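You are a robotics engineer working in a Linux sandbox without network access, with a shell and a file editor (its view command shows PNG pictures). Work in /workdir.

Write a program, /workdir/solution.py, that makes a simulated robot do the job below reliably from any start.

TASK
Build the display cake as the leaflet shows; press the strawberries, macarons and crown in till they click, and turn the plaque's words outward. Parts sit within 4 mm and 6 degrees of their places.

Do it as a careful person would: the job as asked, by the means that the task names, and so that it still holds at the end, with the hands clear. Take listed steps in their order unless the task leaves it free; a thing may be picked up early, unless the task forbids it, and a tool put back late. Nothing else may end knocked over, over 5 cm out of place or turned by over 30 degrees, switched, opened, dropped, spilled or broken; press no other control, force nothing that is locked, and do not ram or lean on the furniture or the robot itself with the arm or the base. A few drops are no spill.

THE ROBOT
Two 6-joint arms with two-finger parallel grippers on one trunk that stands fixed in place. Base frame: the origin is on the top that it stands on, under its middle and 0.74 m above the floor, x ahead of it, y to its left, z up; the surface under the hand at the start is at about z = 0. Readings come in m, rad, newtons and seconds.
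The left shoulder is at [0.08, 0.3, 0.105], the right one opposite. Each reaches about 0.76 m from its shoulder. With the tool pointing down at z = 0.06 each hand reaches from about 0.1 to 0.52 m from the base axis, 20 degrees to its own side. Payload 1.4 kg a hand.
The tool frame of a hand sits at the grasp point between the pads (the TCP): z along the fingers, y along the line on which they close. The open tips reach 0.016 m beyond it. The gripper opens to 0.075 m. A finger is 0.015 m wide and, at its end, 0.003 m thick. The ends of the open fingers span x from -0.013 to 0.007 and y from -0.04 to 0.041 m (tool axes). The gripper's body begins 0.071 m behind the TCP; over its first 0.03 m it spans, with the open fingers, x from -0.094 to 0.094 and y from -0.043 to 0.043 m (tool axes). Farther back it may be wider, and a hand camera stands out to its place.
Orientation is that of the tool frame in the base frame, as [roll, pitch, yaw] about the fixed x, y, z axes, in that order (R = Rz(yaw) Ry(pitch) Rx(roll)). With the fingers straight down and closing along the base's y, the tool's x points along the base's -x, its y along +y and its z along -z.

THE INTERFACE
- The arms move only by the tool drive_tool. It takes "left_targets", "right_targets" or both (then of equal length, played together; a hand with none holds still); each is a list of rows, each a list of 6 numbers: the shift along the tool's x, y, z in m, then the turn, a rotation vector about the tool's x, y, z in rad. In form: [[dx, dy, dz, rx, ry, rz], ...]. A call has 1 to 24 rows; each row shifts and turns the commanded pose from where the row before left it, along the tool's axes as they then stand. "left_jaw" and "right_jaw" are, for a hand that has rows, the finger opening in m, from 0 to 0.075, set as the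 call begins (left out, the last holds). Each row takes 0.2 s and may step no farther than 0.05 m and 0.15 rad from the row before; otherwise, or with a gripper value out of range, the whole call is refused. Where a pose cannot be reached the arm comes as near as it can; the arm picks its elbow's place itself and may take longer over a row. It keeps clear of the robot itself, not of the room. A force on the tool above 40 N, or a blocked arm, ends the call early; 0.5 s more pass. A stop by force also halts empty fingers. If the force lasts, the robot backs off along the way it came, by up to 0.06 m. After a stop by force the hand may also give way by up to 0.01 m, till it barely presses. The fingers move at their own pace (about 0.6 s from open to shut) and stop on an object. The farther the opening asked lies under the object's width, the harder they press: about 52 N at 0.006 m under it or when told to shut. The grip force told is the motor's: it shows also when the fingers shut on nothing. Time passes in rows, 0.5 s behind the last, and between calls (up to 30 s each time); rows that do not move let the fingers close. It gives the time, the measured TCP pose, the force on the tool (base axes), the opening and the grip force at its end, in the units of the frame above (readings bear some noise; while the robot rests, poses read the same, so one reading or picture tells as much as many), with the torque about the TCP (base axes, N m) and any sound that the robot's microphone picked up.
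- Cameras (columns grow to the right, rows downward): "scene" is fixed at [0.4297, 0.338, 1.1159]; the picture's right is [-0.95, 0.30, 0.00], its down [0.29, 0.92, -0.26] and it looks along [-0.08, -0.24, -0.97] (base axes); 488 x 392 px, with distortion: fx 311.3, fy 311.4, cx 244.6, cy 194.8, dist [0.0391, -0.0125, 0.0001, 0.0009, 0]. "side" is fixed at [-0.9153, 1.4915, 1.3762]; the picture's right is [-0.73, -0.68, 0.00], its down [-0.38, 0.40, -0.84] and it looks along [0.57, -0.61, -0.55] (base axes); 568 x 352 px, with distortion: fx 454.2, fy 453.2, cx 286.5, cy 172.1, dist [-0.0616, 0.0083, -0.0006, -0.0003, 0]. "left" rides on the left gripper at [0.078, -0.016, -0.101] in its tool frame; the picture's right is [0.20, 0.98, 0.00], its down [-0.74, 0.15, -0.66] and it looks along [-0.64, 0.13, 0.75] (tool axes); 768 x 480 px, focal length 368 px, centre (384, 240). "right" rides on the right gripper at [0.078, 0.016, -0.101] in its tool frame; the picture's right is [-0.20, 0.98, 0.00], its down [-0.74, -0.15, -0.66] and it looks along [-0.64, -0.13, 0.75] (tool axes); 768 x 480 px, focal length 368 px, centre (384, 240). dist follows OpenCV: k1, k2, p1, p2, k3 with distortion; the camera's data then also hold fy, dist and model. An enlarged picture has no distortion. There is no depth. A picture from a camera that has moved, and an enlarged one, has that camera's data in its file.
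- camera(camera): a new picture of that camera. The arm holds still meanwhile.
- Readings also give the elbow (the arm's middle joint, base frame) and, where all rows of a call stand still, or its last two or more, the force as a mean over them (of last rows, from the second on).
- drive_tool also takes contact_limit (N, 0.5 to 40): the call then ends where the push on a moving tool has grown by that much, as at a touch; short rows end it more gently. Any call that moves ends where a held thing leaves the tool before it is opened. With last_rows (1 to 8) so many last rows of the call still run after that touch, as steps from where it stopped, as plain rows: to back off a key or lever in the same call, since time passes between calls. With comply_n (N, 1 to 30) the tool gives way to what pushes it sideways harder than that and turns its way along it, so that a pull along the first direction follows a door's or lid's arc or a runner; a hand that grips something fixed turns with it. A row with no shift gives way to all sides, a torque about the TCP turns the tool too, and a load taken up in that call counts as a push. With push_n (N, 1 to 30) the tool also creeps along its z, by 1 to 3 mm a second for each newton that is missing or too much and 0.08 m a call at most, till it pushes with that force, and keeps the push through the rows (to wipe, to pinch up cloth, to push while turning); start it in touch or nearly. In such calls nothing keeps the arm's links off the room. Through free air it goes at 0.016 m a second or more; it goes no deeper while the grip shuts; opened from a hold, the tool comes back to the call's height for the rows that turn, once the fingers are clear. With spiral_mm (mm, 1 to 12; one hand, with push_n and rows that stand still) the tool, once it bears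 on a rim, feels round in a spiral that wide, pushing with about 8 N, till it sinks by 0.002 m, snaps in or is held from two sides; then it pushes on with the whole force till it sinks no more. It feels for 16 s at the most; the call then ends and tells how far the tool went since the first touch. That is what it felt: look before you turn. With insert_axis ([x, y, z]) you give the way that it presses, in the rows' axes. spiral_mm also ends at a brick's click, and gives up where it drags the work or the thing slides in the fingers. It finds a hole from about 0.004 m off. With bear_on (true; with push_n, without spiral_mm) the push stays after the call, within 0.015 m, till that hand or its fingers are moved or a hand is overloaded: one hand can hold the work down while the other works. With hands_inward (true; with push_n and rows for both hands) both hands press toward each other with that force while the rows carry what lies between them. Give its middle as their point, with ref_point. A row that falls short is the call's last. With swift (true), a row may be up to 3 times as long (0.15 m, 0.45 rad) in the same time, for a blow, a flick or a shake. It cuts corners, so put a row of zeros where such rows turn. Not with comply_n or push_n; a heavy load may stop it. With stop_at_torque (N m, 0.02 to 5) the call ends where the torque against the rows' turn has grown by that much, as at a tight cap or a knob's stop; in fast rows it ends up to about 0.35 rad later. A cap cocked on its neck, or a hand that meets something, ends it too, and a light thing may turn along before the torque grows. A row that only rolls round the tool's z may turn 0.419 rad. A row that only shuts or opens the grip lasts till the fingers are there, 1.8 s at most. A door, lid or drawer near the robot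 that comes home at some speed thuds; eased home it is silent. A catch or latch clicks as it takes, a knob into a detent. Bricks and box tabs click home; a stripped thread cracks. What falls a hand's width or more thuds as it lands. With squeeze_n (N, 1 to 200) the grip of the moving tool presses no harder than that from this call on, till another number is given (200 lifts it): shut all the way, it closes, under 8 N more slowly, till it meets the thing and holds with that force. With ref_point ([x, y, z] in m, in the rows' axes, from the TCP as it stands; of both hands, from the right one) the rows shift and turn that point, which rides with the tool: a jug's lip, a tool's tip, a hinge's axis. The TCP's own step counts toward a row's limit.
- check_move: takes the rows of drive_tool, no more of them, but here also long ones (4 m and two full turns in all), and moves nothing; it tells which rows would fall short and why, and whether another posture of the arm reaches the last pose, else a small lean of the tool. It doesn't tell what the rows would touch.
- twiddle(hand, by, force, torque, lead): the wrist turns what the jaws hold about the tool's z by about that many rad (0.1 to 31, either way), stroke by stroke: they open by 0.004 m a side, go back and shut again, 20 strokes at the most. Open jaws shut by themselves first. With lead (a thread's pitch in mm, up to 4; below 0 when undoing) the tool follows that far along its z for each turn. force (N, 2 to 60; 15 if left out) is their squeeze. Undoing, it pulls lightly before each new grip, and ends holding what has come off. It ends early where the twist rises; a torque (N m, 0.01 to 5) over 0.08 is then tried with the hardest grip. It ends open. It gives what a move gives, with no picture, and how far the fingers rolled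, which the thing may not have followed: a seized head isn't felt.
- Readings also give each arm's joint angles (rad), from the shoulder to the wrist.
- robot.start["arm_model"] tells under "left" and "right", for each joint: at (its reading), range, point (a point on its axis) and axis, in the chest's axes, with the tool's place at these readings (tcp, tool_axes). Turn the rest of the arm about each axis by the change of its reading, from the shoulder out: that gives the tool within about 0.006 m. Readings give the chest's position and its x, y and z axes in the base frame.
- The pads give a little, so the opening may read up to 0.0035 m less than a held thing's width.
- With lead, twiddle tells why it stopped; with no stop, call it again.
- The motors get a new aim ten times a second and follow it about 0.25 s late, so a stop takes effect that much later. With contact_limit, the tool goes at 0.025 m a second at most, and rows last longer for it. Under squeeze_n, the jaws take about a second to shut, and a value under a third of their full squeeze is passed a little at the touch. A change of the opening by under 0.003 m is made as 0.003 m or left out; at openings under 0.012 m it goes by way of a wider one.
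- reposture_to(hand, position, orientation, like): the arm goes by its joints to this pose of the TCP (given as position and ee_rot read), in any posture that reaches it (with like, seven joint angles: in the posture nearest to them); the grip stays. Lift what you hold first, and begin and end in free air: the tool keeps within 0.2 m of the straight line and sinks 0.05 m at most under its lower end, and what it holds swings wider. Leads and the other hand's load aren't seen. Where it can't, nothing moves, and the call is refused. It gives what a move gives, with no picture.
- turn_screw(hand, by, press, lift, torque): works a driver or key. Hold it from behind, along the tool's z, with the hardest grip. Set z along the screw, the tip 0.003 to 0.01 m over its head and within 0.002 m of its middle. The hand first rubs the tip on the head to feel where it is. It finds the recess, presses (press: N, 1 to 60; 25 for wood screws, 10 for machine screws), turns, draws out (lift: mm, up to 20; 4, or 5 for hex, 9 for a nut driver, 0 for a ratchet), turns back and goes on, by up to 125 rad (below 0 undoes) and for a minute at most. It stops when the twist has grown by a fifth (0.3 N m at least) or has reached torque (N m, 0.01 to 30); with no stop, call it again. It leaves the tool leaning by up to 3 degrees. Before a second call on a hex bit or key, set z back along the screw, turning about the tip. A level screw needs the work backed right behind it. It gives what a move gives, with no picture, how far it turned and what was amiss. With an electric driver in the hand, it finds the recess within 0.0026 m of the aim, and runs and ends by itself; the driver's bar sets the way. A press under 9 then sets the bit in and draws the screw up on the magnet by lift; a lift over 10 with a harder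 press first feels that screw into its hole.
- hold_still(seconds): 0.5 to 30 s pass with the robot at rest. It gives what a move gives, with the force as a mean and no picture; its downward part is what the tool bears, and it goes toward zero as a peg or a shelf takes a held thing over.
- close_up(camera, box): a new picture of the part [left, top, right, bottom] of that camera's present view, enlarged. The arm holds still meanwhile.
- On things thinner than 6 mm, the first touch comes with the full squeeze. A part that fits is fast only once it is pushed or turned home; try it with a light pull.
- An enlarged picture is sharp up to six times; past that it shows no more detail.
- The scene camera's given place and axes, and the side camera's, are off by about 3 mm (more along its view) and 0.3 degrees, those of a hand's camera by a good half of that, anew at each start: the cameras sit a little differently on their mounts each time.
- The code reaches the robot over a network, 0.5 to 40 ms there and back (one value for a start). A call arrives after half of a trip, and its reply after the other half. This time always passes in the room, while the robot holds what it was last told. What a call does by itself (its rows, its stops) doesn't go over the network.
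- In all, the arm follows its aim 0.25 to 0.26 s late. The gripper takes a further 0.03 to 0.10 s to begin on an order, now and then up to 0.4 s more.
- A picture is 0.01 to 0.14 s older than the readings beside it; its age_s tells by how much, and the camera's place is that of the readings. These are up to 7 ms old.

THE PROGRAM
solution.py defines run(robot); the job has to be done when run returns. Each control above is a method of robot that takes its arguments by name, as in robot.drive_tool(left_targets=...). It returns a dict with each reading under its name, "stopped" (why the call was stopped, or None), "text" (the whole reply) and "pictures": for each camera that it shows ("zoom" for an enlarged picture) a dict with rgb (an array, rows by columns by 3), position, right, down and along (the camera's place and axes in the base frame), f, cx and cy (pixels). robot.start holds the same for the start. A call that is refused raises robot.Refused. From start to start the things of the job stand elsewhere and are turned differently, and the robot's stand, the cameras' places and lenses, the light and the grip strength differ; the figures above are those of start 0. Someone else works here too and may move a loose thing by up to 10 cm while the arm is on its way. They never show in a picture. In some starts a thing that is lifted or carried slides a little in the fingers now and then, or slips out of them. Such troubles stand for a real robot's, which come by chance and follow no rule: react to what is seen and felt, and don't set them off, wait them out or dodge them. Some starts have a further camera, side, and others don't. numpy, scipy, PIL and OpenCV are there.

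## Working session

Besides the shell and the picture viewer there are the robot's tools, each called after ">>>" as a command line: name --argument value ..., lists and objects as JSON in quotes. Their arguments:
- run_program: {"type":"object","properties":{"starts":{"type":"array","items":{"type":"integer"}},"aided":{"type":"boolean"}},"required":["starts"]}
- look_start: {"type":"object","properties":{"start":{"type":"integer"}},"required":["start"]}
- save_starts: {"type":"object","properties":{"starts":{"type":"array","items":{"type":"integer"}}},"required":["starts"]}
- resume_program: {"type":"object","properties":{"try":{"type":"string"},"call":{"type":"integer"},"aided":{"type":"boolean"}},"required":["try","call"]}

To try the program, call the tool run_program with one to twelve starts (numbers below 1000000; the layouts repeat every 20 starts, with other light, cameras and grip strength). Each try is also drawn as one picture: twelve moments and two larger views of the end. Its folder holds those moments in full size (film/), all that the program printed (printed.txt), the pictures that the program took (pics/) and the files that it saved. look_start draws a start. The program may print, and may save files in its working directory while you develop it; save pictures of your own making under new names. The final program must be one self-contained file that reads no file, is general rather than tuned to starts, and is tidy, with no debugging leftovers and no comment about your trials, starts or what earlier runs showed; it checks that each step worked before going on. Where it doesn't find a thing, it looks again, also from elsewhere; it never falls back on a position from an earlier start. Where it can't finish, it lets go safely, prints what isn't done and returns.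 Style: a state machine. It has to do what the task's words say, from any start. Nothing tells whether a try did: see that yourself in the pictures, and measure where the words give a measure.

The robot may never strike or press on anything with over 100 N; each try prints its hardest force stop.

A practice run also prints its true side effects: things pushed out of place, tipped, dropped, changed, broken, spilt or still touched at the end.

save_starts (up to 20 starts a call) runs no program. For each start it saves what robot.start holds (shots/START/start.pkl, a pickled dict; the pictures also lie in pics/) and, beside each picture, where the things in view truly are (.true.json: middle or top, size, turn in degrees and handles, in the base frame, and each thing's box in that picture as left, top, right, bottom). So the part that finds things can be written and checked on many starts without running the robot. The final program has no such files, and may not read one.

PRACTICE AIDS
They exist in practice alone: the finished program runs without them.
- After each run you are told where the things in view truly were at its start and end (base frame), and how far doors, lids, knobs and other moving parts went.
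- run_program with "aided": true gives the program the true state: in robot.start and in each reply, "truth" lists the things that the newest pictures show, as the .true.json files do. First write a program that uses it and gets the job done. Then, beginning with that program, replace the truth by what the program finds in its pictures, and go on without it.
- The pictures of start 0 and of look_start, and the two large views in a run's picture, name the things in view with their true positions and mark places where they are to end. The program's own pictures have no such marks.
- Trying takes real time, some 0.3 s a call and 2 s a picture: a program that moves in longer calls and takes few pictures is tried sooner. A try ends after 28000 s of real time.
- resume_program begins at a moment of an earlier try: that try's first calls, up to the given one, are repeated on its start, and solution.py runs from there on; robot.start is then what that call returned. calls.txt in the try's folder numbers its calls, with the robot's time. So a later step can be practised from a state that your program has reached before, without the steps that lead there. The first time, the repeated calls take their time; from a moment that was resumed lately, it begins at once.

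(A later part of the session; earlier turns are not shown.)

```bash
cd /workdir && cat src/c_vision.py
```

```text
# ---------------------------------------------------------------- pictures

# Typical looks: colour, weight, then the mean and the spread of
# (log red/green, log blue/green, log brightness), all relative to white icing.
LOOKS = [
    (WHITE, 1.0, (0.0, 0.01, 0.0), (0.03, 0.035, 0.22)),
    (WHITE, 0.4, (0.04, -0.05, -0.4), (0.05, 0.07, 0.3)),
    (RED, 1.0, (1.05, -0.05, -0.85), (0.33, 0.11, 0.32)),
    (RED, 0.5, (1.15, -0.3, -1.25), (0.3, 0.17, 0.3)),
    (RED, 0.5, (1.2, 0.0, -1.9), (0.4, 0.15, 0.4)),
    (GREEN, 1.0, (-0.14, -0.52, -0.45), (0.055, 0.11, 0.32)),
    (GREEN, 0.6, (-0.08, -0.6, -1.3), (0.05, 0.14, 0.35)),
    (BLUE, 1.0, (-0.22, 0.25, -0.38), (0.09, 0.08, 0.27)),
    (PINK, 1.0, (0.52, 0.22, -0.45), (0.14, 0.07, 0.3)),
    (BROWN, 1.0, (0.29, -0.17, -1.25), (0.08, 0.08, 0.25)),
    (GOLD, 1.0, (0.19, -0.76, -0.6), (0.055, 0.11, 0.35)),
    (GOLD, 0.7, (0.26, -0.92, -0.95), (0.08, 0.22, 0.45)),
    (SPONGE, 0.7, (0.18, -0.5, -0.35), (0.045, 0.055, 0.25)),
    (PLYWOOD, 1.5, (0.12, -0.22, -0.28), (0.03, 0.045, 0.25)),
    (TABLE, 1.5, (0.2, -0.29, -0.35), (0.035, 0.05, 0.25)),
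    (DARK, 1.0, (0.02, 0.02, -1.15), (0.055, 0.07, 0.35)),
    (DARK, 0.5, (0.12, -0.15, -1.9), (0.12, 0.2, 0.4)),
    (UNKNOWN, 1.0, (0.0, 0.0, -0.8), (0.6, 0.6, 0.9)),
]


def colour_features(rgb, white):
    c = rgb / np.float32(white)
    c = np.log(np.where(rgb > 248, c.max(-1, keepdims=True), c) + np.float32(0.05))  # a clipped channel is the brightest
    return np.stack([c[..., 0] - c[..., 1], c[..., 2] - c[..., 1], c.mean(-1)], -1)


def colour_odds(rgb, white):
    """For each pixel, how probable each colour is."""
    features = colour_features(rgb, white)
    odds = np.full(features.shape[:-1] + (len(COLOURS),), 1e-12, np.float32)
    for colour, weight, mean, spread in LOOKS:
        z = (features - np.float32(mean)) / np.float32(spread)
        odds[..., colour] += weight / np.prod(spread) * np.exp(-0.5 * np.einsum("...k,...k", z, z))
    return odds / odds.sum(-1, keepdims=True)


def guess_white(rgb):
    pixels = np.reshape(rgb, (-1, 3))[::5].astype(float)
    return 0.95 * np.median(pixels[pixels.min(1) >= np.percentile(pixels.min(1), 96)], 0)


def icing_white(view, cake):
    """The colour of the cake's icing in a view, allowing for clipped pixels; None if too little of it shows."""
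    points = apply(cake, np.vstack([ring(r, 40, z=CAKE_TOP) for r in (8, 15, 53, 57, 95)]) / 1000)
    pixels = view.project(points[~view.hidden(points, [(CAKE, cake)])])
    if len(pixels) < 25:
        return None
    rgb = sample(view.rgb, pixels[None])[0] + 1
    rgb = rgb[rgb[:, 2] >= np.percentile(rgb[:, 2], 15)]
    unclipped = rgb[rgb.max(1) <= max(245, np.percentile(rgb.max(1), 10))]
    return np.median(unclipped / unclipped[:, 2:], 0) * np.median(rgb[:, 2])


def camera_pose(picture):
    axes = np.c_[picture["right"], picture["down"], picture["along"]]
    u, _, vt = np.linalg.svd(axes)
    return frame(u @ vt, picture["position"])


def sample(image, pixels):
    """Bilinear values of an image at an (n, m, 2) array of pixels."""
    pixels = np.asarray(pixels, np.float32)
    return cv2.remap(image, pixels[..., 0], pixels[..., 1], cv2.INTER_LINEAR, borderMode=cv2.BORDER_REPLICATE)


class View:
    """A picture and the pose of its camera.

    screens are the bodies of the camera's own hand; covered marks the pixels that other arms may hide.
    """

    def __init__(self, picture, pose, white, screens=()):
        self.rgb = np.asarray(picture["rgb"], np.float32)
        self.f, self.centre = picture["f"], np.array([picture["cx"], picture["cy"]]) - 0.5
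        self.size = np.array(self.rgb.shape[1::-1])
        self.pose, self.white = pose, white
        self.covered = np.zeros(self.rgb.shape[:2], np.uint8)
        self._screens = [(shape, inverse(pose) @ T) for shape, T in screens]
        self._odds = None

    @property
    def screens(self):
        return [(shape, self.pose @ T) for shape, T in self._screens]

    @property
    def eye(self):
        return self.pose[:3, 3]

    @property
    def odds(self):
        if self._odds is None:
            self._odds = colour_odds(cv2.GaussianBlur(self.rgb, (0, 0), 0.6), self.white)
        return self._odds

    def depth(self, points):
        return (points - self.eye) @ self.pose[:3, 2]

    def cover(self, centres, radii):
        """Mark the pixels that spheres hide."""
        for pixel, depth, radius in zip(self.project(centres), self.depth(centres), radii):
            if depth > radius:
                cv2.circle(self.covered, tuple(int(k) for k in np.clip(pixel, -1e5, 1e5)), int(self.f * radius / depth), 1, -1)

    def window(self, point, radius, count):
        """The picture within a radius (m) round a point, resampled to count pixels across."""
        scale = count * self.depth(point) / (2 * radius * self.f)
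        corner = self.project(point) - count / 2 / scale
        warp = np.c_[scale * np.eye(2), -scale * corner]
        rgb = cv2.GaussianBlur(self.rgb, (0, 0), 0.3 / scale) if scale < 0.7 else self.rgb
        cx, cy = (self.centre - corner) * scale + 0.5
        small = View(dict(rgb=cv2.warpAffine(rgb, warp, (count, count), borderMode=cv2.BORDER_REPLICATE),
                          f=self.f * scale, cx=cx, cy=cy), self.pose, self.white, self.screens)
        small.covered = cv2.warpAffine(self.covered, warp, (count, count), flags=cv2.INTER_NEAREST, borderValue=1)
        return small

    def project(self, points):
        local = (points - self.eye) @ self.pose[:3, :3]
        return local[..., :2] / np.maximum(local[..., 2:], 1e-3) * self.f + self.centre

    def rays(self, pixels):
        xy = (np.asarray(pixels, float) - self.centre) / self.f
        return unit(np.concatenate([xy, np.ones_like(xy[..., :1])], -1)) @ self.pose[:3, :3].T

    def on_level(self, pixels, z):
        rays = self.rays(pixels)
        return self.eye + rays * (z - self.eye[2]) / np.minimum(rays[..., 2:], -1e-3)

    def shows(self, pixels, margin=0):
        inside = np.all((pixels >= margin) & (pixels <= self.size - 1 - margin), -1)
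        u, v = (np.clip(pixels[..., k], 0, self.size[k] - 1).astype(int) for k in (0, 1))
        return inside & (self.covered[v, u] == 0)

    def paint(self, bodies):
        """The colour that each pixel would have if it showed the bodies, which are listed from back to front."""
        image = np.full(self.rgb.shape[:2], UNKNOWN, np.uint8)
        for shape, T in bodies:
            local = inverse(self.pose) @ T
            eye = apply(inverse(T), self.eye)
            order = np.abs(shape.piece_centres[:, 2] - eye[2]) + 0.01 * np.linalg.norm(shape.piece_centres - eye, axis=1)
            for index in np.argsort(-order):
                points = apply(local, shape.pieces[index][0])
                front, back = points[points[:, 2] > 0.02], points[points[:, 2] <= 0.02]
                if len(front) and len(back):
                    share = (front[:, None, 2:] - 0.02) / (front[:, None, 2:] - back[:, 2:])
                    front = np.vstack([front, (front[:, None] + share * (back - front[:, None])).reshape(-1, 3)])
                if len(front):
                    pixels = np.clip(front[:, :2] / front[:, 2:] * self.f + self.centre, -3e4, 3e4)
                    hull = cv2.convexHull(np.rint(pixels * 16).astype(np.int32))
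                    cv2.fillConvexPoly(image, hull, int(shape.colours[index]), cv2.LINE_8, 4)
        return image

    def first_hits(self, rays, bodies):
        """For each ray the body, piece and colour that it meets first (-1, -1, UNKNOWN for none), and how far."""
        nearest = np.full(len(rays), np.inf)
        body, piece, colour = np.full(len(rays), -1), np.full(len(rays), -1), np.full(len(rays), UNKNOWN)
        for index, (shape, T) in enumerate(bodies):
            offset = apply(T, shape.centre) - self.eye
            near = np.nonzero((rays @ offset) ** 2 > offset @ offset - shape.radius ** 2)[0]
            if not len(near):
                continue
            t, which = shape.cast(apply(inverse(T), self.eye), rays[near] @ T[:3, :3])
            won = t < nearest[near]
            hit = near[won]
            nearest[hit], body[hit], piece[hit], colour[hit] = t[won], index, which[won], shape.colours[which[won]]
        return body, piece, colour, nearest

    def hidden(self, points, bodies=()):
        """Whether points lie outside the picture, or behind the robot or the bodies."""
        return ~self.shows(self.project(points)) | screened(self.eye, points, list(bodies) + self.screens)


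def screened(eye, points, bodies):
    """Whether bodies stand between an eye and each of some points."""
    rays, distance = unit(points - eye), np.linalg.norm(points - eye, axis=1)
    return np.any([shape.cast(apply(inverse(T), eye), rays @ T[:3, :3])[0] < distance - 0.001 for shape, T in bodies], 0)


def outline(view, shape, pose, others=(), creases=False, most=500):
    """Visible edges of a shape: points in its frame, normals in the picture, and the colours inside and outside.

    With creases, edges that have the same colour on both sides are included.
    """
    to_eye = apply(inverse(pose), view.eye) - shape.edge_at
    facing = np.array([np.sum(normal * unit(to_eye), 1) for normal in (shape.edge_n1, shape.edge_n2)])
    edge = np.nonzero((facing[0] * facing[1] < 0) | (creases & shape.edge_sharp & (facing.min(0) > 0.15)))[0]
    edge = edge[view.shows(view.project(apply(pose, shape.edge_at[edge])), 4)]
    across = np.cross(shape.edge_step[edge], to_eye[edge])
    length = view.f * np.linalg.norm(across, axis=1) / np.sum(to_eye[edge] ** 2, 1)
    pitch = max(length.sum() / most, 2.0)
    chosen = np.diff(np.floor(np.cumsum(length) / pitch), prepend=0) > 0
    edge, across = edge[chosen], unit(across[chosen])
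    across *= np.where(np.sum(across * (shape.edge_n1[edge] + shape.edge_n2[edge]), 1) < 0, -1, 1)[:, None]
    across, rays = across @ pose[:3, :3].T, unit(-to_eye[edge]) @ pose[:3, :3].T
    probes = unit(np.vstack([rays + across * k / view.f for k in (-0.7, 1.5, -3.0, 4.0)]))
    bodies = [(shape, pose)] + list(others) + view.screens
    body, piece, colour, depth = (a.reshape(4, -1) for a in view.first_hits(probes, bodies))
    nearer = np.linalg.norm(to_eye[edge], axis=1) - depth
    keep = (body[0] == 0) & (piece[0] == shape.edge_piece[edge]) & ~((body[1:] > 0) & (nearer[1:] > 0.003)).any(0)
    folded = (facing.min(0)[edge] > 0) & (body[1] == 0) & (piece[1] == piece[0])
    keep &= (colour[0] != colour[1]) | (creases & (folded | (nearer[1] < -0.004)))
    normals = unit((across @ view.pose[:3, :3])[:, :2])
    return shape.edge_at[edge][keep], normals[keep], colour[0][keep], colour[1][keep]


def step_sizes(values, at, span):
    """Along axis 1: the mean of span values before each index in at, less the mean of span values after it."""
    total = np.concatenate([np.zeros_like(values[:, :1]), np.cumsum(values, 1)], 1)
    return (total[:, at] - total[:, at - span] - total[:, at + span + 1] + total[:, at + 1]) / span


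def find_edges(view, pixels, normals, inside, outside, reach):
    """Along each normal, the offset of the best edge, and its strength: up to 1 with the right colours, else 0.5."""
    if not len(pixels):
        return np.zeros(0), np.zeros(0)
    step = max(0.5, reach / 16)
    half, span = int(round(reach / step)), max(int(round(2.5 / step)), 2)
    along = np.arange(-half - span, half + span + 1) * step
    line = pixels[:, None] + along[:, None] * normals[:, None]
    tangent = normals[:, None, ::-1] * [1, -1]
    rgb = sum(sample(view.rgb, line + k * tangent) for k in (-1, 0, 1)) / 3
    odds = colour_odds(rgb, view.white)
    rows, at = np.arange(len(pixels)), np.arange(span, span + 2 * half + 1)
    inner, outer = odds[rows, :, inside], odds[rows, :, outside] * (outside != UNKNOWN)[:, None]
    drop = np.clip(step_sizes(inner - 0.5 * outer, at, span), -0.5, 1) * (inside != outside)[:, None]
    jump = np.linalg.norm(step_sizes(rgb, at, span), axis=-1)
    score = 0.6 * drop * np.minimum(jump / 15, 1) + 0.5 * jump ** 2 / (jump ** 2 + 18 ** 2) * (jump + 60) / (jump + 90)
    best = np.argmax(score * (1 - 0.35 * (along[at] / reach) ** 2), 1)
    window = at[best][:, None] + np.arange(-span, span + 1)
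    colours = rgb[rows[:, None], window]
    slope = np.maximum(np.einsum("nkc,nc->nk", np.diff(colours, axis=1), colours[:, -1] - colours[:, 0]), 0) ** 2 + 1e-9
    return np.sum(slope * (along[window][:, 1:] - step / 2), 1) / slope.sum(1), np.clip(score[rows, best], 0, 1)


class Fit:
    """A pose found in pictures, with its information matrix and the share of the outline that was seen there."""

    def __init__(self, pose, information, share, count):
        self.pose, self.information, self.share, self.count = pose, information, share, count


def fit_pose(views, shape, pose, others=(), reaches=(8, 4, 2.5), prior=None, spread=(0.02,) * 3 + (0.3,) * 3,
             creases=False):
    """Move a pose till the shape's outline lies on the colour edges of the views.

    The pose is drawn to prior (or to where it began) within spread: six deviations, or a weight matrix.
    """
    prior = pose if prior is None else prior
    stiffness = np.diag(1 / np.square(spread)) if np.ndim(spread) == 1 else spread
    information, share, count = np.zeros((6, 6)), 0.0, 0
    for reach in reaches:
        matches = []
        for view in views:
            points, normals, inside, outside = outline(view, shape, pose, others, creases and reach < 5)
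            pixels = view.project(apply(pose, points))
            offset, strength = find_edges(view, pixels, normals, inside, outside, reach)
            matches.append((view, points, normals, pixels + offset[:, None] * normals, strength, np.where(inside == outside, 0.25, 1)))
        count = sum(len(match[1]) for match in matches)
        if count < 8:
            return Fit(pose, np.zeros((6, 6)), 0.0, count)
        for scale in np.geomspace(reach / 2, max(reach / 5, 0.6), 4):
            information, gradient, seen = np.zeros((6, 6)), np.zeros(6), 0.0
            for view, points, normals, found, strength, due in matches:
                world = apply(pose, points)
                pixels = view.project(world)
                error = np.sum((found - pixels) * normals, 1)
                depth = view.depth(world)
                pull = np.c_[normals * view.f, -np.sum(normals * (pixels - view.centre), 1)] / depth[:, None]
                pull = pull @ view.pose[:3, :3].T
                J = np.c_[pull, np.cross(world - pose[:3, 3], pull)]
                weight = np.where(strength > 0.08, strength, 0) / (1 + (error / scale) ** 2) ** 2 / (1 + scale ** 2)
                information += J.T @ (J * weight[:, None])
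                gradient += J.T @ (weight * error)
                seen += np.sum(due * np.minimum(strength / (0.1 + 0.2 * due), 1) * (np.abs(error) < 1.2))
            pose = nudged(pose, np.linalg.solve(information + stiffness, gradient + stiffness @ difference(prior, pose)))
            share = seen / sum(match[-1].sum() for match in matches)
    return Fit(pose, information, share, count)


def best_shift(view, shape, pose, others=(), reach=60, rolls=(0.0,)):
    """Swing a pose about the camera, by up to reach pixels, to where its colours agree best with the picture."""
    corners = view.project(apply(pose, shape.points))
    low, high = np.maximum(corners.min(0), -reach), np.minimum(corners.max(0), view.size + reach)
    if np.any(high - low < 4):
        return pose
    pitch = max(np.sqrt(np.prod(high - low) / 6000), 1.0)
    pixels = np.stack(np.meshgrid(*(np.arange(a, b, pitch) for a, b in zip(low, high))), -1).reshape(-1, 2)
    body, _, colour, _ = view.first_hits(view.rays(pixels), [(shape, pose)] + list(others))
    groups = [np.nonzero((body == 0) & (colour == c))[0] for c in set(shape.colours) - {DARK}]
    groups = [g[::max(len(g) // 100, 1)] for g in groups if len(g) > 5]
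    if not groups:
        return pose
    weight = np.concatenate([np.full(len(g), min(1, len(g) / 40) / len(g)) for g in groups])
    pixels, colour = pixels[np.concatenate(groups)], colour[np.concatenate(groups)]
    step = max(reach / 15, 1.0)
    odds = ndimage.uniform_filter(view.odds, (int(step) | 1, int(step) | 1, 1))
    shifts = np.stack(np.meshgrid(*[np.arange(-15, 16) * step] * 2), -1).reshape(-1, 2)
    middle, best = pixels.mean(0), (-np.inf, None, None)
    for roll in rolls:
        moved = np.rint(middle + (pixels - middle) @ rot(2, roll)[:2, :2].T + shifts[:, None]).astype(int)
        u, v = np.clip(moved[..., 0], 0, view.size[0] - 1), np.clip(moved[..., 1], 0, view.size[1] - 1)
        score = np.where(view.shows(moved), odds[v, u, colour] + 0.2 * odds[v, u, DARK], 0.2) @ weight
        if score.max() > best[0]:
            best = (score.max(), shifts[score.argmax()], roll)
    before, after = view.rays(middle), view.rays(middle + best[1])
    R = turn(after * best[2]) @ swing(before, after)
    return frame(R, view.eye - R @ view.eye) @ pose


class Evidence:
    """What a view says for (+1) or against (-1) a part at each pixel, given the known bodies."""

    def __init__(self, view, ground, bodies):
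        self.view, self.bodies = view, bodies
        bodies = sorted(bodies, key=lambda body: -np.linalg.norm(apply(body[1], body[0].centre) - view.eye))
        self.expected, standing = view.paint(ground + bodies), view.paint(bodies)
        screened = cv2.dilate(np.uint8(view.paint(view.screens) != UNKNOWN), np.ones((3, 3))) > 0
        agrees = np.take_along_axis(view.odds, standing[..., None], -1)[..., 0] * (standing != UNKNOWN)
        self.least = np.where(screened, -0.1, -1 + 0.7 * np.maximum(agrees, view.odds[..., DARK])).astype(np.float32)
        self._maps = {}

    def of(self, colour):
        if colour not in self._maps:
            explained = cv2.dilate(np.uint8(self.expected == colour), np.ones((5, 5))) > 0
            marked = self.view.odds[..., WHITE] if colour in (BROWN, BLUE) else 0  # lettering and stripes
            votes = np.clip(2 * self.view.odds[..., colour] + marked - 1, self.least, np.where(explained, 0.1, 1))
            self._maps[colour] = np.float32(votes * (self.view.covered == 0))
        return self._maps[colour]

    def grain(self):
        """The direction across the edge at each pixel, as a complex number of twice that angle and of size up to 1."""
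        level = cv2.GaussianBlur(np.log(self.view.rgb + 25), (0, 0), 0.8)
        slope = cv2.Sobel(level, -1, 1, 0, scale=1 / 8) + 1j * cv2.Sobel(level, -1, 0, 1, scale=1 / 8)
        grain = np.sum(slope ** 2, -1) / (np.sum(np.abs(slope) ** 2, -1) + 0.002) * (self.view.covered == 0)
        return ndimage.gaussian_filter(grain, 0.8)

    def colours(self, kind, pose, reach=0):
        """For each shift by up to reach pixels, the votes within a part less those just outside it; and its area."""
        image = self.view.paint([(kind.shape, pose)])
        inside = np.uint8(image != UNKNOWN)
        near, far = (cv2.dilate(inside, cv2.getStructuringElement(cv2.MORPH_ELLIPSE, (k, k))) for k in (3, 9))
        x, y, width, height = cv2.boundingRect(far)
        scores, area = np.zeros((2 * reach + 1,) * 2), max(int(inside.sum()), 1)
        terms = [(self.of(colour), image == colour, 1 if colour == kind.colour else 1.5) for colour in set(np.unique(image)) - {UNKNOWN, DARK}]
        terms += [(np.maximum(self.of(kind.colour), 0), far > near, -area / max(np.sum(far > near), 1))] * bool(width)
        for votes, mask, weight in terms:
            scores += weight * cv2.matchTemplate(np.pad(votes, reach)[y:y + height + 2 * reach, x:x + width + 2 * reach],
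                                                 np.float32(mask[y:y + height, x:x + width]), cv2.TM_CCORR)
        return scores, area

    def edges(self, kind, pose, reach):
        """How well the picture's edges run along a part's outline, for each shift by up to reach pixels."""
        points, normals, _, _ = outline(self.view, kind.shape, pose, self.bodies, True, 120)
        u, v = np.rint(self.view.project(apply(pose, points))).astype(int).T
        windows = np.lib.stride_tricks.sliding_window_view(np.pad(self.grain, reach), (2 * reach + 1,) * 2)
        return np.tensordot((normals @ [1, -1j]) ** 2, windows[v, u], 1).real / (len(points) + 20)


def resting_poses(kind, place, level, tilts):
    """Every way, in coarse steps, in which a part can rest at some tilts on a level, with its middle over a place."""
    poses = []
    for tilt in tilts:
        if kind.period:
            turns = np.arange(0, kind.period, 0.17)
        else:
            turns = np.linspace(0, 2 * np.pi, max(int(round(22 * np.sin(tilt))), 1), endpoint=False)
        for R in rot(2, turns) @ rot(1, tilt):
            lift = level - (kind.shape.points @ R[2]).min()
            poses.append(frame(R, np.r_[place[:2] - (R @ kind.shape.centre)[:2], lift]))
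    return poses


def turned(kind, a, b):
    """The angle between two poses of a part, leaving out turns about the axis of a round one."""
    return np.linalg.norm(difference(a, b)[3:]) if kind.period else angle_between(a[:3, 2], b[:3, 2])


class Sighting:
    """A part's pose as seen in a view, with the shares of its outline and of its area that the view bears out."""

    def __init__(self, pose=None, share=0.0, quality=0.0):
        self.pose, self.share, self.quality = pose, share, quality

    def __bool__(self):
        return bool(self.quality > -0.1 and self.share + min(self.quality, 0.6) / 2 > 0.72)

    @property
    def distinct(self):
        """Whether it is good enough for a part that wasn't expected there."""
        return self.quality > 0.3 and self.share + min(self.quality, 0.6) > 0.85


def recognise(view, kind, poses, ground, bodies, spread, level=True, expected=None):
    """The best of several poses after fitting its outline; each may shift, level or across the view, within spread.

    The expected pose, where there is one, wins unless another is clearly better.
    """
    poses = [pose @ spin for pose in poses for spin in kind.spins]
    middle, reach = np.mean([apply(pose, kind.shape.centre) for pose in poses], 0), 1.7 * max(spread[:3])
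    radius = 1.25 * kind.shape.radius + reach
    if view.depth(middle) < radius / 2:
        return Sighting()
    pitch = min(kind.shape.radius / 32, 0.001)
    evidence, steps = Evidence(view.window(middle, radius, int(2 * radius / pitch)), ground, bodies), int(reach / pitch)
    shifts = np.stack(np.meshgrid(*[np.arange(-steps, steps + 1)] * 2), -1).reshape(-1, 2)
    colours = [evidence.colours(kind, pose, steps) for pose in poses]
    usual_area, coarse = np.mean([area for _, area in colours]), []
    for pose, (votes, _) in zip(poses, colours):
        centre = apply(pose, kind.shape.centre)
        pixels = evidence.view.project(centre) + shifts
        moves = (evidence.view.on_level(pixels, centre[2]) if level
                 else view.eye + evidence.view.rays(pixels) * np.linalg.norm(centre - view.eye)) - centre
        scores = (votes / usual_area + 1.5 * evidence.edges(kind, pose, steps)).ravel() - 0.03 * np.sum((moves / spread[:3]) ** 2, 1)
        coarse.append((scores.max(), shifted(pose, moves[scores.argmax()]), pose))
    coarse.sort(key=lambda entry: -entry[0])
    fine = view.window(middle, radius, int(min(2 * radius * view.f / view.depth(middle), 4 * radius / pitch)))
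    pixel, starts = fine.f / evidence.view.f, []
    for score, pose, prior in coarse:
        if score >= coarse[0][0] - 0.4 and len(starts) < 4 and all(
                turned(kind, pose, other) > 0.25 or np.linalg.norm((pose - other)[:3, 3]) > 0.008 for other, _, _ in starts):
            starts.append((pose, prior, (max(3 * pixel, 4), max(2 * pixel, 3), 3, 2.5, 2.5)))
    if expected is not None:
        starts.append((expected, min(poses, key=lambda pose: turned(kind, pose, expected)), (4, 3, 2.5, 2.5)))
    ranked = []
    for pose, prior, reaches in starts:
        weights = np.diag(1 / np.array(spread))
        if not kind.period:
            weights[3:, 3:] -= 0.9 * weights[3:, 3:] @ np.outer(pose[:3, 2], pose[:3, 2])
        fit = fit_pose([fine], kind.shape, pose, bodies, reaches, prior, weights.T @ weights, pixel > 1.2)
        votes, area = evidence.colours(kind, fit.pose)
        rank = fit.share * (1 + 1.3 * votes.max() / usual_area) + 0.03 * (pose is expected)
        ranked.append((rank, Sighting(fit.pose, fit.share, votes.max() / area)))
    return max(ranked, key=lambda entry: entry[0])[1]


def search_level(view, shape, poses):
    """Of many level poses of a large shape, the one whose colours agree best with the view."""
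    middle = poses[len(poses) // 2]
    corners = view.project(apply(middle, shape.points))
    low, high = corners.min(0), corners.max(0)
    rays = view.rays(np.stack(np.meshgrid(*(np.linspace(a, b, 45) for a, b in zip(low, high))), -1).reshape(-1, 2))
    _, _, colour, depth = view.first_hits(rays, [(shape, middle)])
    groups = [np.nonzero(colour == c)[0] for c in set(shape.colours)]
    groups = [g[::len(g) // 60 + 1] for g in groups if len(g) > 12]
    weight, chosen = np.concatenate([np.full(len(g), 1 / len(g)) for g in groups]), np.concatenate(groups)
    points = apply(inverse(middle), view.eye + rays[chosen] * depth[chosen, None])
    scores = []
    for batch in np.array_split(poses, len(poses) // 2000 + 1):
        pixels = view.project(apply(batch, points))
        u, v = (np.clip(np.rint(pixels[..., k]), 0, view.size[k] - 1).astype(int) for k in (0, 1))
        scores.append(np.where(view.shows(pixels), view.odds[v, u, colour[chosen]], 0.35) @ weight)
    return poses[np.argmax(np.concatenate(scores))]


def level_poses(x, y, yaw):
    x, y, yaw = (a.ravel() for a in np.meshgrid(x, y, yaw))
    return frame(rot(2, yaw), np.c_[x, y, 0 * x])
```

```bash
cd /workdir && cat src/d_world.py
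```

```text
# ---------------------------------------------------------------- what is known of the table

class Solid:
    """An obstacle: a box with half sizes (x, y, z) or a drum with (radius, half height), round a pose."""

    def __init__(self, pose, half, owner=None):
        self.local, self.half, self.owner = inverse(pose), np.array(half, float), owner
        extent = np.abs(pose[:3, :3]) @ (self.half if len(half) == 3 else self.half[[0, 0, 1]])
        self.low, self.high = pose[:3, 3] - extent, pose[:3, 3] + extent

    def distance(self, points):
        p = apply(self.local, points)
        if len(self.half) == 2:
            p = np.c_[np.hypot(p[:, 0], p[:, 1]), p[:, 2]]
        d = np.abs(p) - self.half
        return np.linalg.norm(np.maximum(d, 0), axis=1) + np.minimum(d.max(1), 0)


def slab(pose, x, y, z, owner=None):
    """A box obstacle from its extent, in millimetres, in a frame."""
    bounds = np.array([x, y, z]) / 1000
    return Solid(pose @ frame(p=bounds.mean(1)), np.ptp(bounds, axis=1) / 2, owner)


def post(pose, at, radius, low, high, owner=None):
    """An upright drum obstacle, in millimetres, in a frame."""
    return Solid(pose @ frame(p=np.array([at[0], at[1], (low + high) / 2]) / 1000), (radius / 1000, (high - low) / 2000), owner)


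def rod(a, b, radius):
    a, b = np.array(a), np.array(b)
    return Solid(axis_frame((a + b) / 2, b - a), (radius, np.linalg.norm(b - a) / 2))


def robot_solids():
    base = np.eye(4)
    solids = [post(base, (0, 0), 58, 0, 50), post(base, (0, 0), 45, 50, 125), rod((0, 0, 0.09), (-0.19, 0, 0.6), 0.035)]
    for y in (300, -300):
        solids += [slab(base, (20, 100), (y - 105, y + 105), (0, 8)), post(base, (60, y), 45, 0, 60)]
    return solids


def station_solids(pose):
    solids = [slab(pose, (-600, 700), (-900, 900), (-300, 0))]
    solids += [slab(pose, (-166, 114), sorted((160 * s, 420 * s)), (0, BOARD_TOP)) for s in (1, -1)]
    solids += [post(pose, at, 11, 0, BOSS_TOP, "boss") for at in SMALL_BOSSES + PILLAR_BOSSES + CANDLE_BOSSES]
    x, y = PLAQUE_RACK
    return solids + [
        slab(pose, (x - 8, x + 8), (y - 22, y + 22), (0, BOSS_TOP), "boss"),
        slab(pose @ frame(rot(1, np.radians(29.5)), [0.133, 0, 0]), (0, 200), (95, 525), (-20, 315)),  # leaflet
        slab(pose, (118, 335), (-188, 86), (0, 88)), slab(pose, (145, 320), (-130, 55), (0, 125)),  # carton
        slab(pose, (165, 320), (-450, -205), (0, 45), "cloth"),
        slab(pose, (-900, 400), (-1200, -538), (0, 118)), slab(pose, (-250, 400), (-1200, -585), (0, 190)),  # counter
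        slab(pose, (60, 400), (-1200, -575), (0, 420)), slab(pose, (335, 700), (-1200, -350), (0, 1000))]  # wall


def cake_solids(pose):
    solids = [slab(pose, (-160, 110), (-120, 120), (0, 8)), post(pose, (0, 0), 100, 0, CAKE_TOP, "cake"),
              slab(pose, (HOLDER_X - 8, HOLDER_X + 8), (-33, 33), (0, HOLDER_TOP), "cake")]
    solids += [post(pose, at, 13, 0, ROSETTE_TOP, "cake") for at in np.vstack([CHOCOLATE_ROSETTES, CREAM_ROSETTES])]
    return solids + [post(pose, at, 10.5, 0, SOCKET_TOP, "cake") for at in GOLD_SOCKETS]


def clearance(centres, radii, solids, enough=0.03):
    """For sets of spheres (..., n, 3): the least gap of each set to the solids, counted up to enough."""
    points = centres.reshape(-1, 3)
    r = np.broadcast_to(radii, centres.shape[:-1]).ravel()
    gaps = np.full(len(points), enough)
    low, high = (points - (r + enough)[:, None]).T.copy(), (points + (r + enough)[:, None]).T.copy()
    if len(points):
        least, most = low.min(1), high.max(1)
        for solid in solids:
            if np.all(solid.low < most) and np.all(solid.high > least):
                near = np.nonzero((low[2] < solid.high[2]) & (low[1] < solid.high[1]) & (high[1] > solid.low[1])
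                                  & (low[0] < solid.high[0]) & (high[0] > solid.low[0]))[0]
                if len(near):
                    gaps[near] = np.minimum(gaps[near], solid.distance(points[near]) - r[near])
    return gaps.reshape(centres.shape[:-1]).min(-1)


def part_solids(kind, pose, owner=None):
    if kind is PLAQUE:
        return [slab(pose, (-3, 3), (-28, 28), (0, 40), owner)]
    solids = [post(pose, (0, 0), *(1000 * d), owner) for d in kind.drums]
    if kind is TIER:
        solids += [post(pose, at, 9, TIER_TOP, PINK_TOP, owner) for at in PINK_ROSETTES]
    return solids


class Part:
    """A part on the table, in a hand (holder) or in its seat on the cake (seat)."""

    def __init__(self, kind, pose):
        self.kind, self.pose, self.seat, self.holder = kind, pose, None, None
        self.failures, self.words_known = 0, kind is not PLAQUE

    @property
    def middle(self):
        return apply(self.pose, self.kind.shape.centre)

    @property
    def loose(self):
        return self.seat is None and self.holder is None


class Seat:
    """A place on the cake, the part that is in it, and whether that has clicked home."""

    def __init__(self, kind, x, y, z):
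        self.kind, self.local = kind, frame(p=np.array([x, y, z]) / 1000)
        self.part, self.clicked, self.tried, self.given_up = None, False, False, False

    @property
    def done(self):
        return self.part is not None and (self.clicked or not self.kind.clicks)


class World:
    """The station, the cake with its seats, and the parts, in the base frame."""

    def __init__(self):
        self.station, self.cake, self.parts = None, None, []
        self.seats = [Seat(*entry) for entry in SEATS]

    def move_cake(self, pose):
        """The cake stands level on the table, under this pose; what is seated goes with it."""
        self.cake = frame(rot(2, yaw_of(pose)), pose[:3, 3] * [1, 1, 0])
        for part in self.parts:
            if part.seat is not None:
                part.pose = self.cake @ part.seat.local

    def fill(self, seat, part):
        seat.part, part.seat, part.pose = part, seat, self.cake @ seat.local

    def vacate(self, seat):
        seat.part.seat = None
        seat.part, seat.clicked = None, False

    def forget(self, part):
        if part.seat is not None:
            self.vacate(part.seat)
        self.parts.remove(part)

    def ground(self):
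        return [(STATION, self.station)]

    def bodies(self, without=None):
        return [(CAKE, self.cake)] + [(p.kind.shape, p.pose) for p in self.parts if p is not without and not p.holder]

    def solids(self, without=()):
        solids = robot_solids() + station_solids(self.station) + cake_solids(self.cake)
        solids += [solid for part in self.parts if not part.holder for solid in part_solids(part.kind, part.pose, part)]
        return [solid for solid in solids if not any(solid.owner is w or solid.owner == w for w in without)]

    def levels(self, points):
        """The height of the flat top under each point; NaN off the table and where the fixed things stand."""
        x, y = (1000 * apply(inverse(self.station), points)[..., k] for k in (0, 1))
        u, v = (1000 * apply(inverse(self.cake), points)[..., k] for k in (0, 1))
        level = np.where((np.abs(x + 26) < 140) & (np.abs(np.abs(y) - 290) < 130), BOARD_TOP, 0.0)
        level = np.where((np.abs(u + 25) < 135) & (np.abs(v) < 120), 8.0, level)
        level = np.where(np.hypot(u, v) < 100, CAKE_TOP, level)
        outside = (np.abs(y) > 525) | (points[..., 0] < 0.0) | (x > np.where(y > -190, 135, 330))
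        return np.where(outside, np.nan, level) / 1000

    def find_in_racks(self, views):
        """Add the thin parts, which show little from above, wherever no view speaks against one in its rack."""
        for kind, (x, y) in [(CANDLE, at) for at in CANDLE_BOSSES] + [(PLAQUE, PLAQUE_RACK)]:
            part = Part(kind, self.station @ frame(p=np.array([x, y, BOARD_TOP]) / 1000))
            if not any(self.contradicts(view, part, 0.6) for view in views):
                self.parts.append(part)

    def find_parts(self, view, kind):
        """Look through a view for parts of a kind that aren't known yet, in the seats tried and loose, and add them."""
        for seat in self.seats:
            if seat.kind is kind and seat.tried and seat.part is None and self.missing(kind):
                if self.in_seat(view, seat):
                    self.parts.append(Part(kind, None))
                    self.fill(seat, self.parts[-1])
        if self.missing(kind):
            votes = Evidence(view, self.ground(), self.bodies()).of(kind.colour).copy()
            for _ in range(8):
                sighting = self.next_sighting(view, kind, votes) if self.missing(kind) else None
                if sighting is None:
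                    break
                if sighting.distinct:
                    self.parts.append(Part(kind, sighting.pose))

    def in_seat(self, view, seat):
        """Whether a view shows a part upright in a seat."""
        kind, pose = seat.kind, self.cake @ seat.local
        sighting = recognise(view, kind, [pose], self.ground(), self.bodies(seat.part), (0.002,) * 3 + (0.04,) * 3, False, pose)
        off = difference(sighting.pose, pose) if sighting else np.ones(6)
        return np.linalg.norm(off[:3]) < 0.005 and np.linalg.norm(off[3:5]) < 0.12

    def contradicts(self, view, part, strength=0.3):
        """Whether a view shows that a part isn't where it is thought to be."""
        kind, bodies = part.kind, self.bodies(part)
        if view.depth(part.middle) < 0.05 or view.hidden(around(part.middle, kind.shape.radius / 2), bodies).mean() > 0.4:
            return False
        window = view.window(part.middle, 1.25 * kind.shape.radius + 0.004, 90)
        votes, area = Evidence(window, self.ground(), bodies).colours(kind, part.pose, 3)
        return votes.max() < -strength * area

    def missing(self, kind):
        return kind.count - sum(part.kind is kind for part in self.parts)

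    def resting_near(self, view, kind, pixel):
        """The coarse poses at rest of a part whose middle shows at a pixel."""
        poses = resting_poses(kind, np.zeros(3), 0.0, kind.rests)
        centres, found = np.array([apply(pose, kind.shape.centre) for pose in poses]), []
        for level in (0.0, BOARD_TOP / 1000, CAKE_TOP / 1000):
            places = np.array([view.on_level(pixel, level + centre[2]) for centre in centres])
            fits = np.abs(self.levels(places[:, None] + ring(0.008, 6)) - level) < 0.003
            found += [shifted(pose, place - centre) for pose, place, centre, ok in zip(poses, places, centres, fits.any(1)) if ok]
        return found

    def grounded(self, view, kind, pose):
        """A part's pose, drawn along the line of sight out of a top that it would be sunk into."""
        points, ray = apply(pose, kind.shape.points), view.eye - pose[:3, 3]
        sunk = np.percentile(np.nan_to_num(self.levels(points)) - points[:, 2], 97)
        return shifted(pose, ray * sunk / ray[2]) if 0.004 < sunk < 0.012 else pose

    def next_sighting(self, view, kind, votes):
        """Examine the largest patch of the kind's colour in the votes, and strike it out of them."""
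        rows, columns = np.nonzero(votes > 0.3)
        places = view.on_level(np.c_[columns, rows], 0.025)
        keep = np.isfinite(self.levels(places)) | (np.linalg.norm(places - self.cake[:3, 3], axis=1) < 0.14)
        if kind is CANDLE:
            keep &= apply(inverse(self.station), places)[:, 0] < 0.14
        rows, columns = rows[keep], columns[keep]
        if not len(rows):
            return None
        scale = view.f / np.median(view.depth(places[keep]))
        mask = np.zeros(votes.shape, np.float32)
        mask[rows, columns] = 1
        density = cv2.GaussianBlur(mask, (0, 0), 0.45 * kind.shape.radius * scale)
        pixel = np.array(np.unravel_index(density.argmax(), density.shape)[::-1])
        near = np.hypot(columns - pixel[0], rows - pixel[1]) < 0.8 * kind.shape.radius * scale
        if near.sum() < 15e-6 * scale ** 2:
            return None
        votes[rows[near], columns[near]] = 0
        poses = self.resting_near(view, kind, pixel)
        spread = resting(kind, 0.33 * kind.shape.radius)
        sighting = recognise(view, kind, poses, self.ground(), self.bodies(), spread) if poses else Sighting()
        if sighting.distinct:
            sighting.pose = self.grounded(view, kind, sighting.pose)
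            votes[cv2.dilate(np.uint8(view.paint([(kind.shape, sighting.pose)]) != UNKNOWN), np.ones((5, 5))) > 0] = 0
        return sighting


def resting(kind, shift=0.007):
    """How far a part that rests on the table may lie from a coarse guess."""
    return (shift, shift) + ((0.0005, 0.01, 0.01, 0.2) if kind is TIER else (0.002, 0.15, 0.15, 0.2))
```

```bash
cd /workdir && cat src/e_arms.py
```

```text
# ---------------------------------------------------------------- the arms

FULL_OPENING = 0.075
MOST_LEAN = 0.45  # rad; a command farther beyond its joint counts as a blocked arm
COMPLIANCE = np.array([0, 0.8, 1.6, 5.0, 21.0, 15.0]) / 1000  # rad per N m, between a motor and its link
BACKLASH = np.array([2.4, 0.5, 0.2, 0.4, 0.5, 1.5]) / 1000
FRICTION = np.array([5.5, 7.5, 10.0, 7.5, 7.5, 7.0]) / 1000  # rad by which a moving joint trails its command
STIFFNESS = np.array([80.0, 80, 80, 10, 10, 10])  # N m per rad by which a command lies beyond its joint
LINK_MASSES = ((0, (0, 0, 0.13), 1.2, 1), (1, (0.12, 0, 0.05), 1.0, 2), (2, (0.04, 0, 0.03), 0.45, 3),
               (3, (-0.04, 0, -0.12), 0.9, 5))  # link, centre, kg, last joint that carries it
ERROR_SPREAD = np.array([30, 10, 10, 60, 45, 45] + [15, 12, 4] + [12, 12] + [2, 2, 2, 3, 3, 3]) / 1000


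class Trouble(Exception):
    """A step that didn't work."""


def downward_torques(frames, point):
    """The torques of the joints that match one newton pressing down at a point."""
    upper, fore, wrist, tool = frames
    centre = apply(wrist, [WRIST_LINK, 0, 0])
    axes = np.stack([0 * centre, upper[..., :3, 1], fore[..., :3, 1], wrist[..., :3, 1], wrist[..., :3, 2], tool[..., :3, 2]], -2)
    pivots = np.stack([centre, upper[..., :3, 3], fore[..., :3, 3], wrist[..., :3, 3], centre, centre], -2)
    return np.sum(axes * np.cross(point[..., None, :] - pivots, -UP), -1)


def gravity_torques(hand, q):
    frames = link_frames(hand, q)
    return sum(9.81 * mass * downward_torques(frames, apply(frames[link], middle)) * (np.arange(6) <= last)
               for link, middle, mass, last in LINK_MASSES)


def leaning(hand, q, point):
    """How far the commands must lie beyond the joints for each newton that a point of the tool presses down with."""
    frames = link_frames(hand, q)
    return downward_torques(frames, (frames[3] @ np.r_[point, 1])[..., :3]) / STIFFNESS


def rows_between(poses):
    steps = inverse(poses[:-1]) @ poses[1:]
    return np.c_[steps[:, :3, 3], rotvec(steps[:, :3, :3])]


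class Arm:
    """One arm: its readings, the errors of those readings, and what it holds.

    errors: six joint offsets, a shift and a tilt of the base, and a shift and a turn of the camera on its mount.
    Joint vectors are those of the links (reading plus error) unless they are named read or command.
    aim is where the command would take the links in free air; while touching, moves begin from there.
    retreat is the pose to which the tool can go straight back while it is among things.
    """

    def __init__(self, hand, start):
        self.hand = hand
        self.forget_errors()
        self.read_mount = inverse(read_tool(start, hand)) @ camera_pose(start["pictures"][hand])
        self.read = self.command = read_joints(start, hand)
        self.lead, self.heading = np.zeros(6), np.zeros(6)
        self.jaw, self.width, self.force = FULL_OPENING, FULL_OPENING, np.zeros(3)
        self.white, self.part, self.hold, self.touching, self.retreat = None, None, None, False, None
        self.update(start)
        self.aim = self.q

    def forget_errors(self):
        self.errors, self.base, self.sightings, self.calibrated = np.zeros(17), np.eye(4), [], False

    def update(self, reply):
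        read = joints_for(self.hand, read_tool(reply, self.hand))
        coarse = read_joints(reply, self.hand)
        self.read = read if np.all(np.abs(read - coarse) < 0.02) else coarse
        self.width, self.force = reply[self.hand + "_grip_width"], np.array(reply[self.hand + "_force"])

    def bent(self, read, heading):
        return read + COMPLIANCE * gravity_torques(self.hand, read) - BACKLASH * heading

    @property
    def q(self):
        return self.bent(self.read, self.heading) + self.errors[:6]

    @property
    def origin(self):
        return self.aim if self.touching else self.q

    @property
    def tool(self):
        return self.tool_at(self.q)

    @property
    def mount(self):
        return nudged(self.read_mount, self.errors[11:])

    @property
    def camera(self):
        return self.tool @ self.mount

    def tool_at(self, q):
        return self.base @ forward(self.hand, q)

    def joints(self, tool):
        return joints_for(self.hand, inverse(self.base) @ tool)

    def room(self, q):
        """How far (rad) joint vectors are from the limits, and from bringing the wrist over the base's axis."""
        wrist = apply(link_frames(self.hand, np.nan_to_num(q))[2], [WRIST_LINK, 0, 0]) - arm_base(self.hand)
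        radius = wrist[..., 0] * np.cos(q[..., 0]) + wrist[..., 1] * np.sin(q[..., 0])
        return np.fmin(joint_room(q - self.errors[:6]), 4 * (radius - 0.04))

    def spheres(self, q, opening, load=None):
        centres, radii = arm_spheres(self.hand, q, opening, load)
        return apply(self.base, centres), radii

    def load(self):
        return None if self.part is None else part_spheres(self.part.kind, self.hold)

    def sight(self, view, fit, pose):
        """Note that a thing whose pose is known was fitted in a view of this hand's camera."""
        spread = 4 * np.linalg.inv(fit.information + np.eye(6)) + np.diag([0.0005] * 3 + [0.002] * 3) ** 2
        weights = np.linalg.cholesky(np.linalg.inv(spread)).T
        self.sightings.append((self.bent(self.read, self.heading), inverse(view.pose) @ fit.pose, pose, weights))

    def calibrate(self):
        """Fit the errors to the sightings. Returns how far off each of them stays, in deviations."""
        bent = np.array([sighting[0] for sighting in self.sightings])

        def residuals(errors):
            self.errors, self.base = errors, frame(turn([errors[9], errors[10], 0]), errors[6:9])
            cameras = self.tool_at(bent + errors[:6]) @ self.mount
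            misses = [weights @ difference(camera @ seen, pose) for camera, (_, seen, pose, weights) in zip(cameras, self.sightings)]
            return np.concatenate(misses + [errors / ERROR_SPREAD])

        best = least_squares(residuals, self.errors, loss="soft_l1", f_scale=2.0, x_scale=ERROR_SPREAD).x
        return np.sqrt(np.mean(residuals(best)[:-len(best)].reshape(-1, 6) ** 2, 1))

    def commands(self, path):
        """The commanded joints that take the links along a path from where they are, against friction and sag."""
        q, commands = self.origin, [self.command]
        sag = self.bent(path, 0) - path - (self.bent(q, 0) - q)
        heading, lead, last = self.heading, self.lead, q
        for goal, bend in zip(path, sag):
            moves = np.abs(goal - last) > 0.0012
            heading = np.where(moves, np.sign(goal - last), heading)
            lead, last = np.where(moves, heading * FRICTION, lead), np.where(moves, goal, last)
            commands.append(self.command + goal - q - bend + lead - self.lead + BACKLASH * (heading - self.heading))
        return np.array(commands), heading, lead


def part_spheres(kind, pose):
    """Spheres (x, y, z, radius) that fill a part, carried by a pose."""
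    if kind is PLAQUE:
        spheres = [(0, y, z, 0.0035) for y in np.linspace(-0.025, 0.025, 6) for z in (0.003, 0.02, 0.037)]
    else:
        spheres = []
        for radius, low, high in kind.drums:
            r = min(radius, (high - low) / 2)
            for z in np.linspace(low + r, high - r, int(np.ceil((high - low) / (1.6 * r)))):
                count = int(np.clip(3 * (radius - r) / r, 6, 16))
                spheres += [(*p, r) for p in (ring(radius - r, count, z=z) if radius > r + 0.001 else [(0, 0, z)])]
    spheres = np.array(spheres)
    return np.c_[apply(pose, spheres[:, :3]), spheres[:, 3]]


class Body:
    """The robot: moves both arms and takes pictures."""

    def __init__(self, robot):
        self.robot = robot
        self.arms = {hand: Arm(hand, robot.start) for hand in HANDS}
        self.reply, self.clicks = robot.start, 0

    def other(self, arm):
        return self.arms[OTHER[arm.hand]]

    def note(self, reply):
        self.reply = self.listen(reply)
        for arm in self.arms.values():
            arm.update(reply)
        return reply

    def listen(self, reply):
        sounds = reply["text"].partition("heard:")[2].partition("\n")[0]
        self.clicks += "snap" in sounds or "click" in sounds
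        return reply

    def follow(self, paths, jaw=None):
        """Move arms along paths of joint vectors, one row for each. Returns why it was stopped, or None."""
        plans = {arm: arm.commands(np.asarray(path)) for arm, path in paths.items()}
        count = max(len(path) for path in paths.values())
        for first in range(0, count, 24):
            last, arguments = min(first + 24, count), {}
            for arm, (commands, _, _) in plans.items():
                chunk = commands[np.minimum(np.arange(first, last + 1), len(commands) - 1)]
                arguments[arm.hand + "_targets"] = rows_between(forward(arm.hand, chunk)).tolist()
                if jaw is not None and first == 0:
                    arguments[arm.hand + "_jaw"] = arm.jaw = float(np.clip(jaw, 0, FULL_OPENING))
            stopped = self.note(self.robot.drive_tool(**arguments))["stopped"]
            if stopped:
                break
        for arm, (commands, heading, lead) in plans.items():
            arm.command, arm.heading, arm.lead, arm.aim = commands[-1], heading, lead, paths[arm][-1]
            if stopped:
                arm.command, arm.lead, arm.aim = arm.read, np.zeros(6), arm.q
        return stopped

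    def bear_down(self, arm, point, forces):
        """Press straight down at a point of the tool with growing forces, till something clicks, then ease off.

        Returns the tool's pose at the most force.
        """
        rest, lean, clicks, deepest = arm.command, leaning(arm.hand, arm.q, point), self.clicks, arm.tool
        most = min(MOST_LEAN / np.abs(lean).max(), *np.where(lean > 0, JOINT_HIGH - rest, rest - JOINT_LOW) / (np.abs(lean) + 1e-9))
        for force in sorted({min(force, most) for force in forces}) + [0.0]:
            if self.clicks > clicks and force:
                continue
            goal = rest + force * lean
            commands = np.linspace(arm.command, goal, int(np.abs(goal - arm.command).max() / 0.04) + 3)
            reply = self.note(self.robot.drive_tool(**{arm.hand + "_targets": rows_between(forward(arm.hand, commands)).tolist()}))
            arm.command, deepest = goal, arm.tool if force else deepest
            if reply["stopped"]:
                arm.command, arm.lead, arm.aim = arm.read, np.zeros(6), arm.q
                break
        return deepest

    def rows(self, arm, corners, step):
        """Joint vectors along straight joint moves through the corners, eased at each, at most step (m) apart."""
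        rows, start = [], arm.origin
        for corner in corners:
            fine = rows_between(arm.tool_at(np.linspace(start, corner, 21)))
            length = 20 * max(np.linalg.norm(fine[:, :3], axis=1).max(), np.linalg.norm(fine[:, 3:], axis=1).max() / 3)
            strides = np.ones(1)
            while length * strides.max() / strides.sum() > step:
                ramp = np.arange(1, len(strides) + 2)
                strides = np.minimum(np.minimum(ramp, 0.8 * ramp[::-1]), 2.4)
            rows += list(start + np.outer(np.cumsum(strides) / strides.sum(), corner - start))
            start = corner
        return np.array(rows)

    def travel(self, routes, jaw=None):
        """Move arms through free air, each along its list of corners."""
        stopped = self.follow({arm: self.rows(arm, corners, 0.038) for arm, corners in routes.items()}, jaw)
        if stopped:
            raise Trouble("stopped on the way: " + stopped)

    def line(self, arm, goal, step=0.012, jaw=None):
        """Move a tool straight to a pose, gently at the end."""
        start = arm.tool_at(arm.origin)
        change = difference(goal, start)
        count = int(max(np.linalg.norm(change[:3]), np.linalg.norm(change[3:]) / 6) / step) + 1
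        shares = np.r_[np.arange(1, count) / count, 1 - 0.25 / count, 1] if count > 1 else [1.0]
        path = arm.joints(np.array([nudged(start, change * share) for share in shares]))
        if np.any(arm.room(path) < -0.03):
            raise Trouble("a straight move is out of reach")
        stopped = self.follow({arm: path}, jaw)
        if stopped:
            raise Trouble("stopped in a straight move: " + stopped)

    def settle(self, arm, goal, tolerance=0.0008, tries=3):
        """Nudge a tool until it is at a pose. Returns the distance that is left."""
        for _ in range(tries):
            if np.linalg.norm(arm.tool[:3, 3] - goal[:3, 3]) < tolerance:
                break
            self.line(arm, goal, 0.006)
        return np.linalg.norm(arm.tool[:3, 3] - goal[:3, 3])

    def touch(self, arm):
        """From here on the tool may bear on something, so moves count from its aim, not from where it is."""
        arm.touching, arm.aim = True, arm.q

    def withdraw(self, arm):
        """Draw a tool straight back to its retreat, if it has one."""
        retreat, arm.retreat = arm.retreat, None
        try:
            if retreat is not None:
                self.line(arm, retreat)
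        finally:
            arm.touching = False

    def grip(self, arm, opening):
        """Set the jaws while the arm holds still."""
        arm.jaw = float(np.clip(opening, 0, FULL_OPENING))
        return self.note(self.robot.drive_tool(**{arm.hand + "_targets": [[0.0] * 6], arm.hand + "_jaw": arm.jaw}))

    def picture(self, camera, pose=None, points=None):
        """A new picture; with the camera's pose and some points, an enlarged one that shows these points."""
        if points is None:
            return self.listen(self.robot.camera(camera=camera))["pictures"][camera]
        whole = self.robot.start["pictures"][camera]
        size = np.array(whole["rgb"].shape[1::-1])
        local = apply(inverse(pose), points)
        pixels = local[:, :2] / np.maximum(local[:, 2:], 0.02) * whole["f"] + [whole["cx"], whole["cy"]]
        low, high = np.clip(pixels.min(0), 0, size), np.clip(pixels.max(0), 0, size)
        half = size / 2 * np.clip(((high - low) / size).max(), 1 / 6, 0.98)
        middle = np.clip((low + high) / 2, half, size - half)
        box = [int(k) for k in np.r_[middle - half, middle + half]]
        return self.listen(self.robot.close_up(camera=camera, box=box))["pictures"]["zoom"]

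    def hand_view(self, arm, points=None):
        picture = self.picture(arm.hand, arm.camera, points)
        pose = arm.camera @ inverse(arm.read_mount) @ inverse(forward(arm.hand, arm.read)) @ camera_pose(picture)
        return View(picture, pose, arm.white, hand_bodies(arm.tool, arm.width))
```

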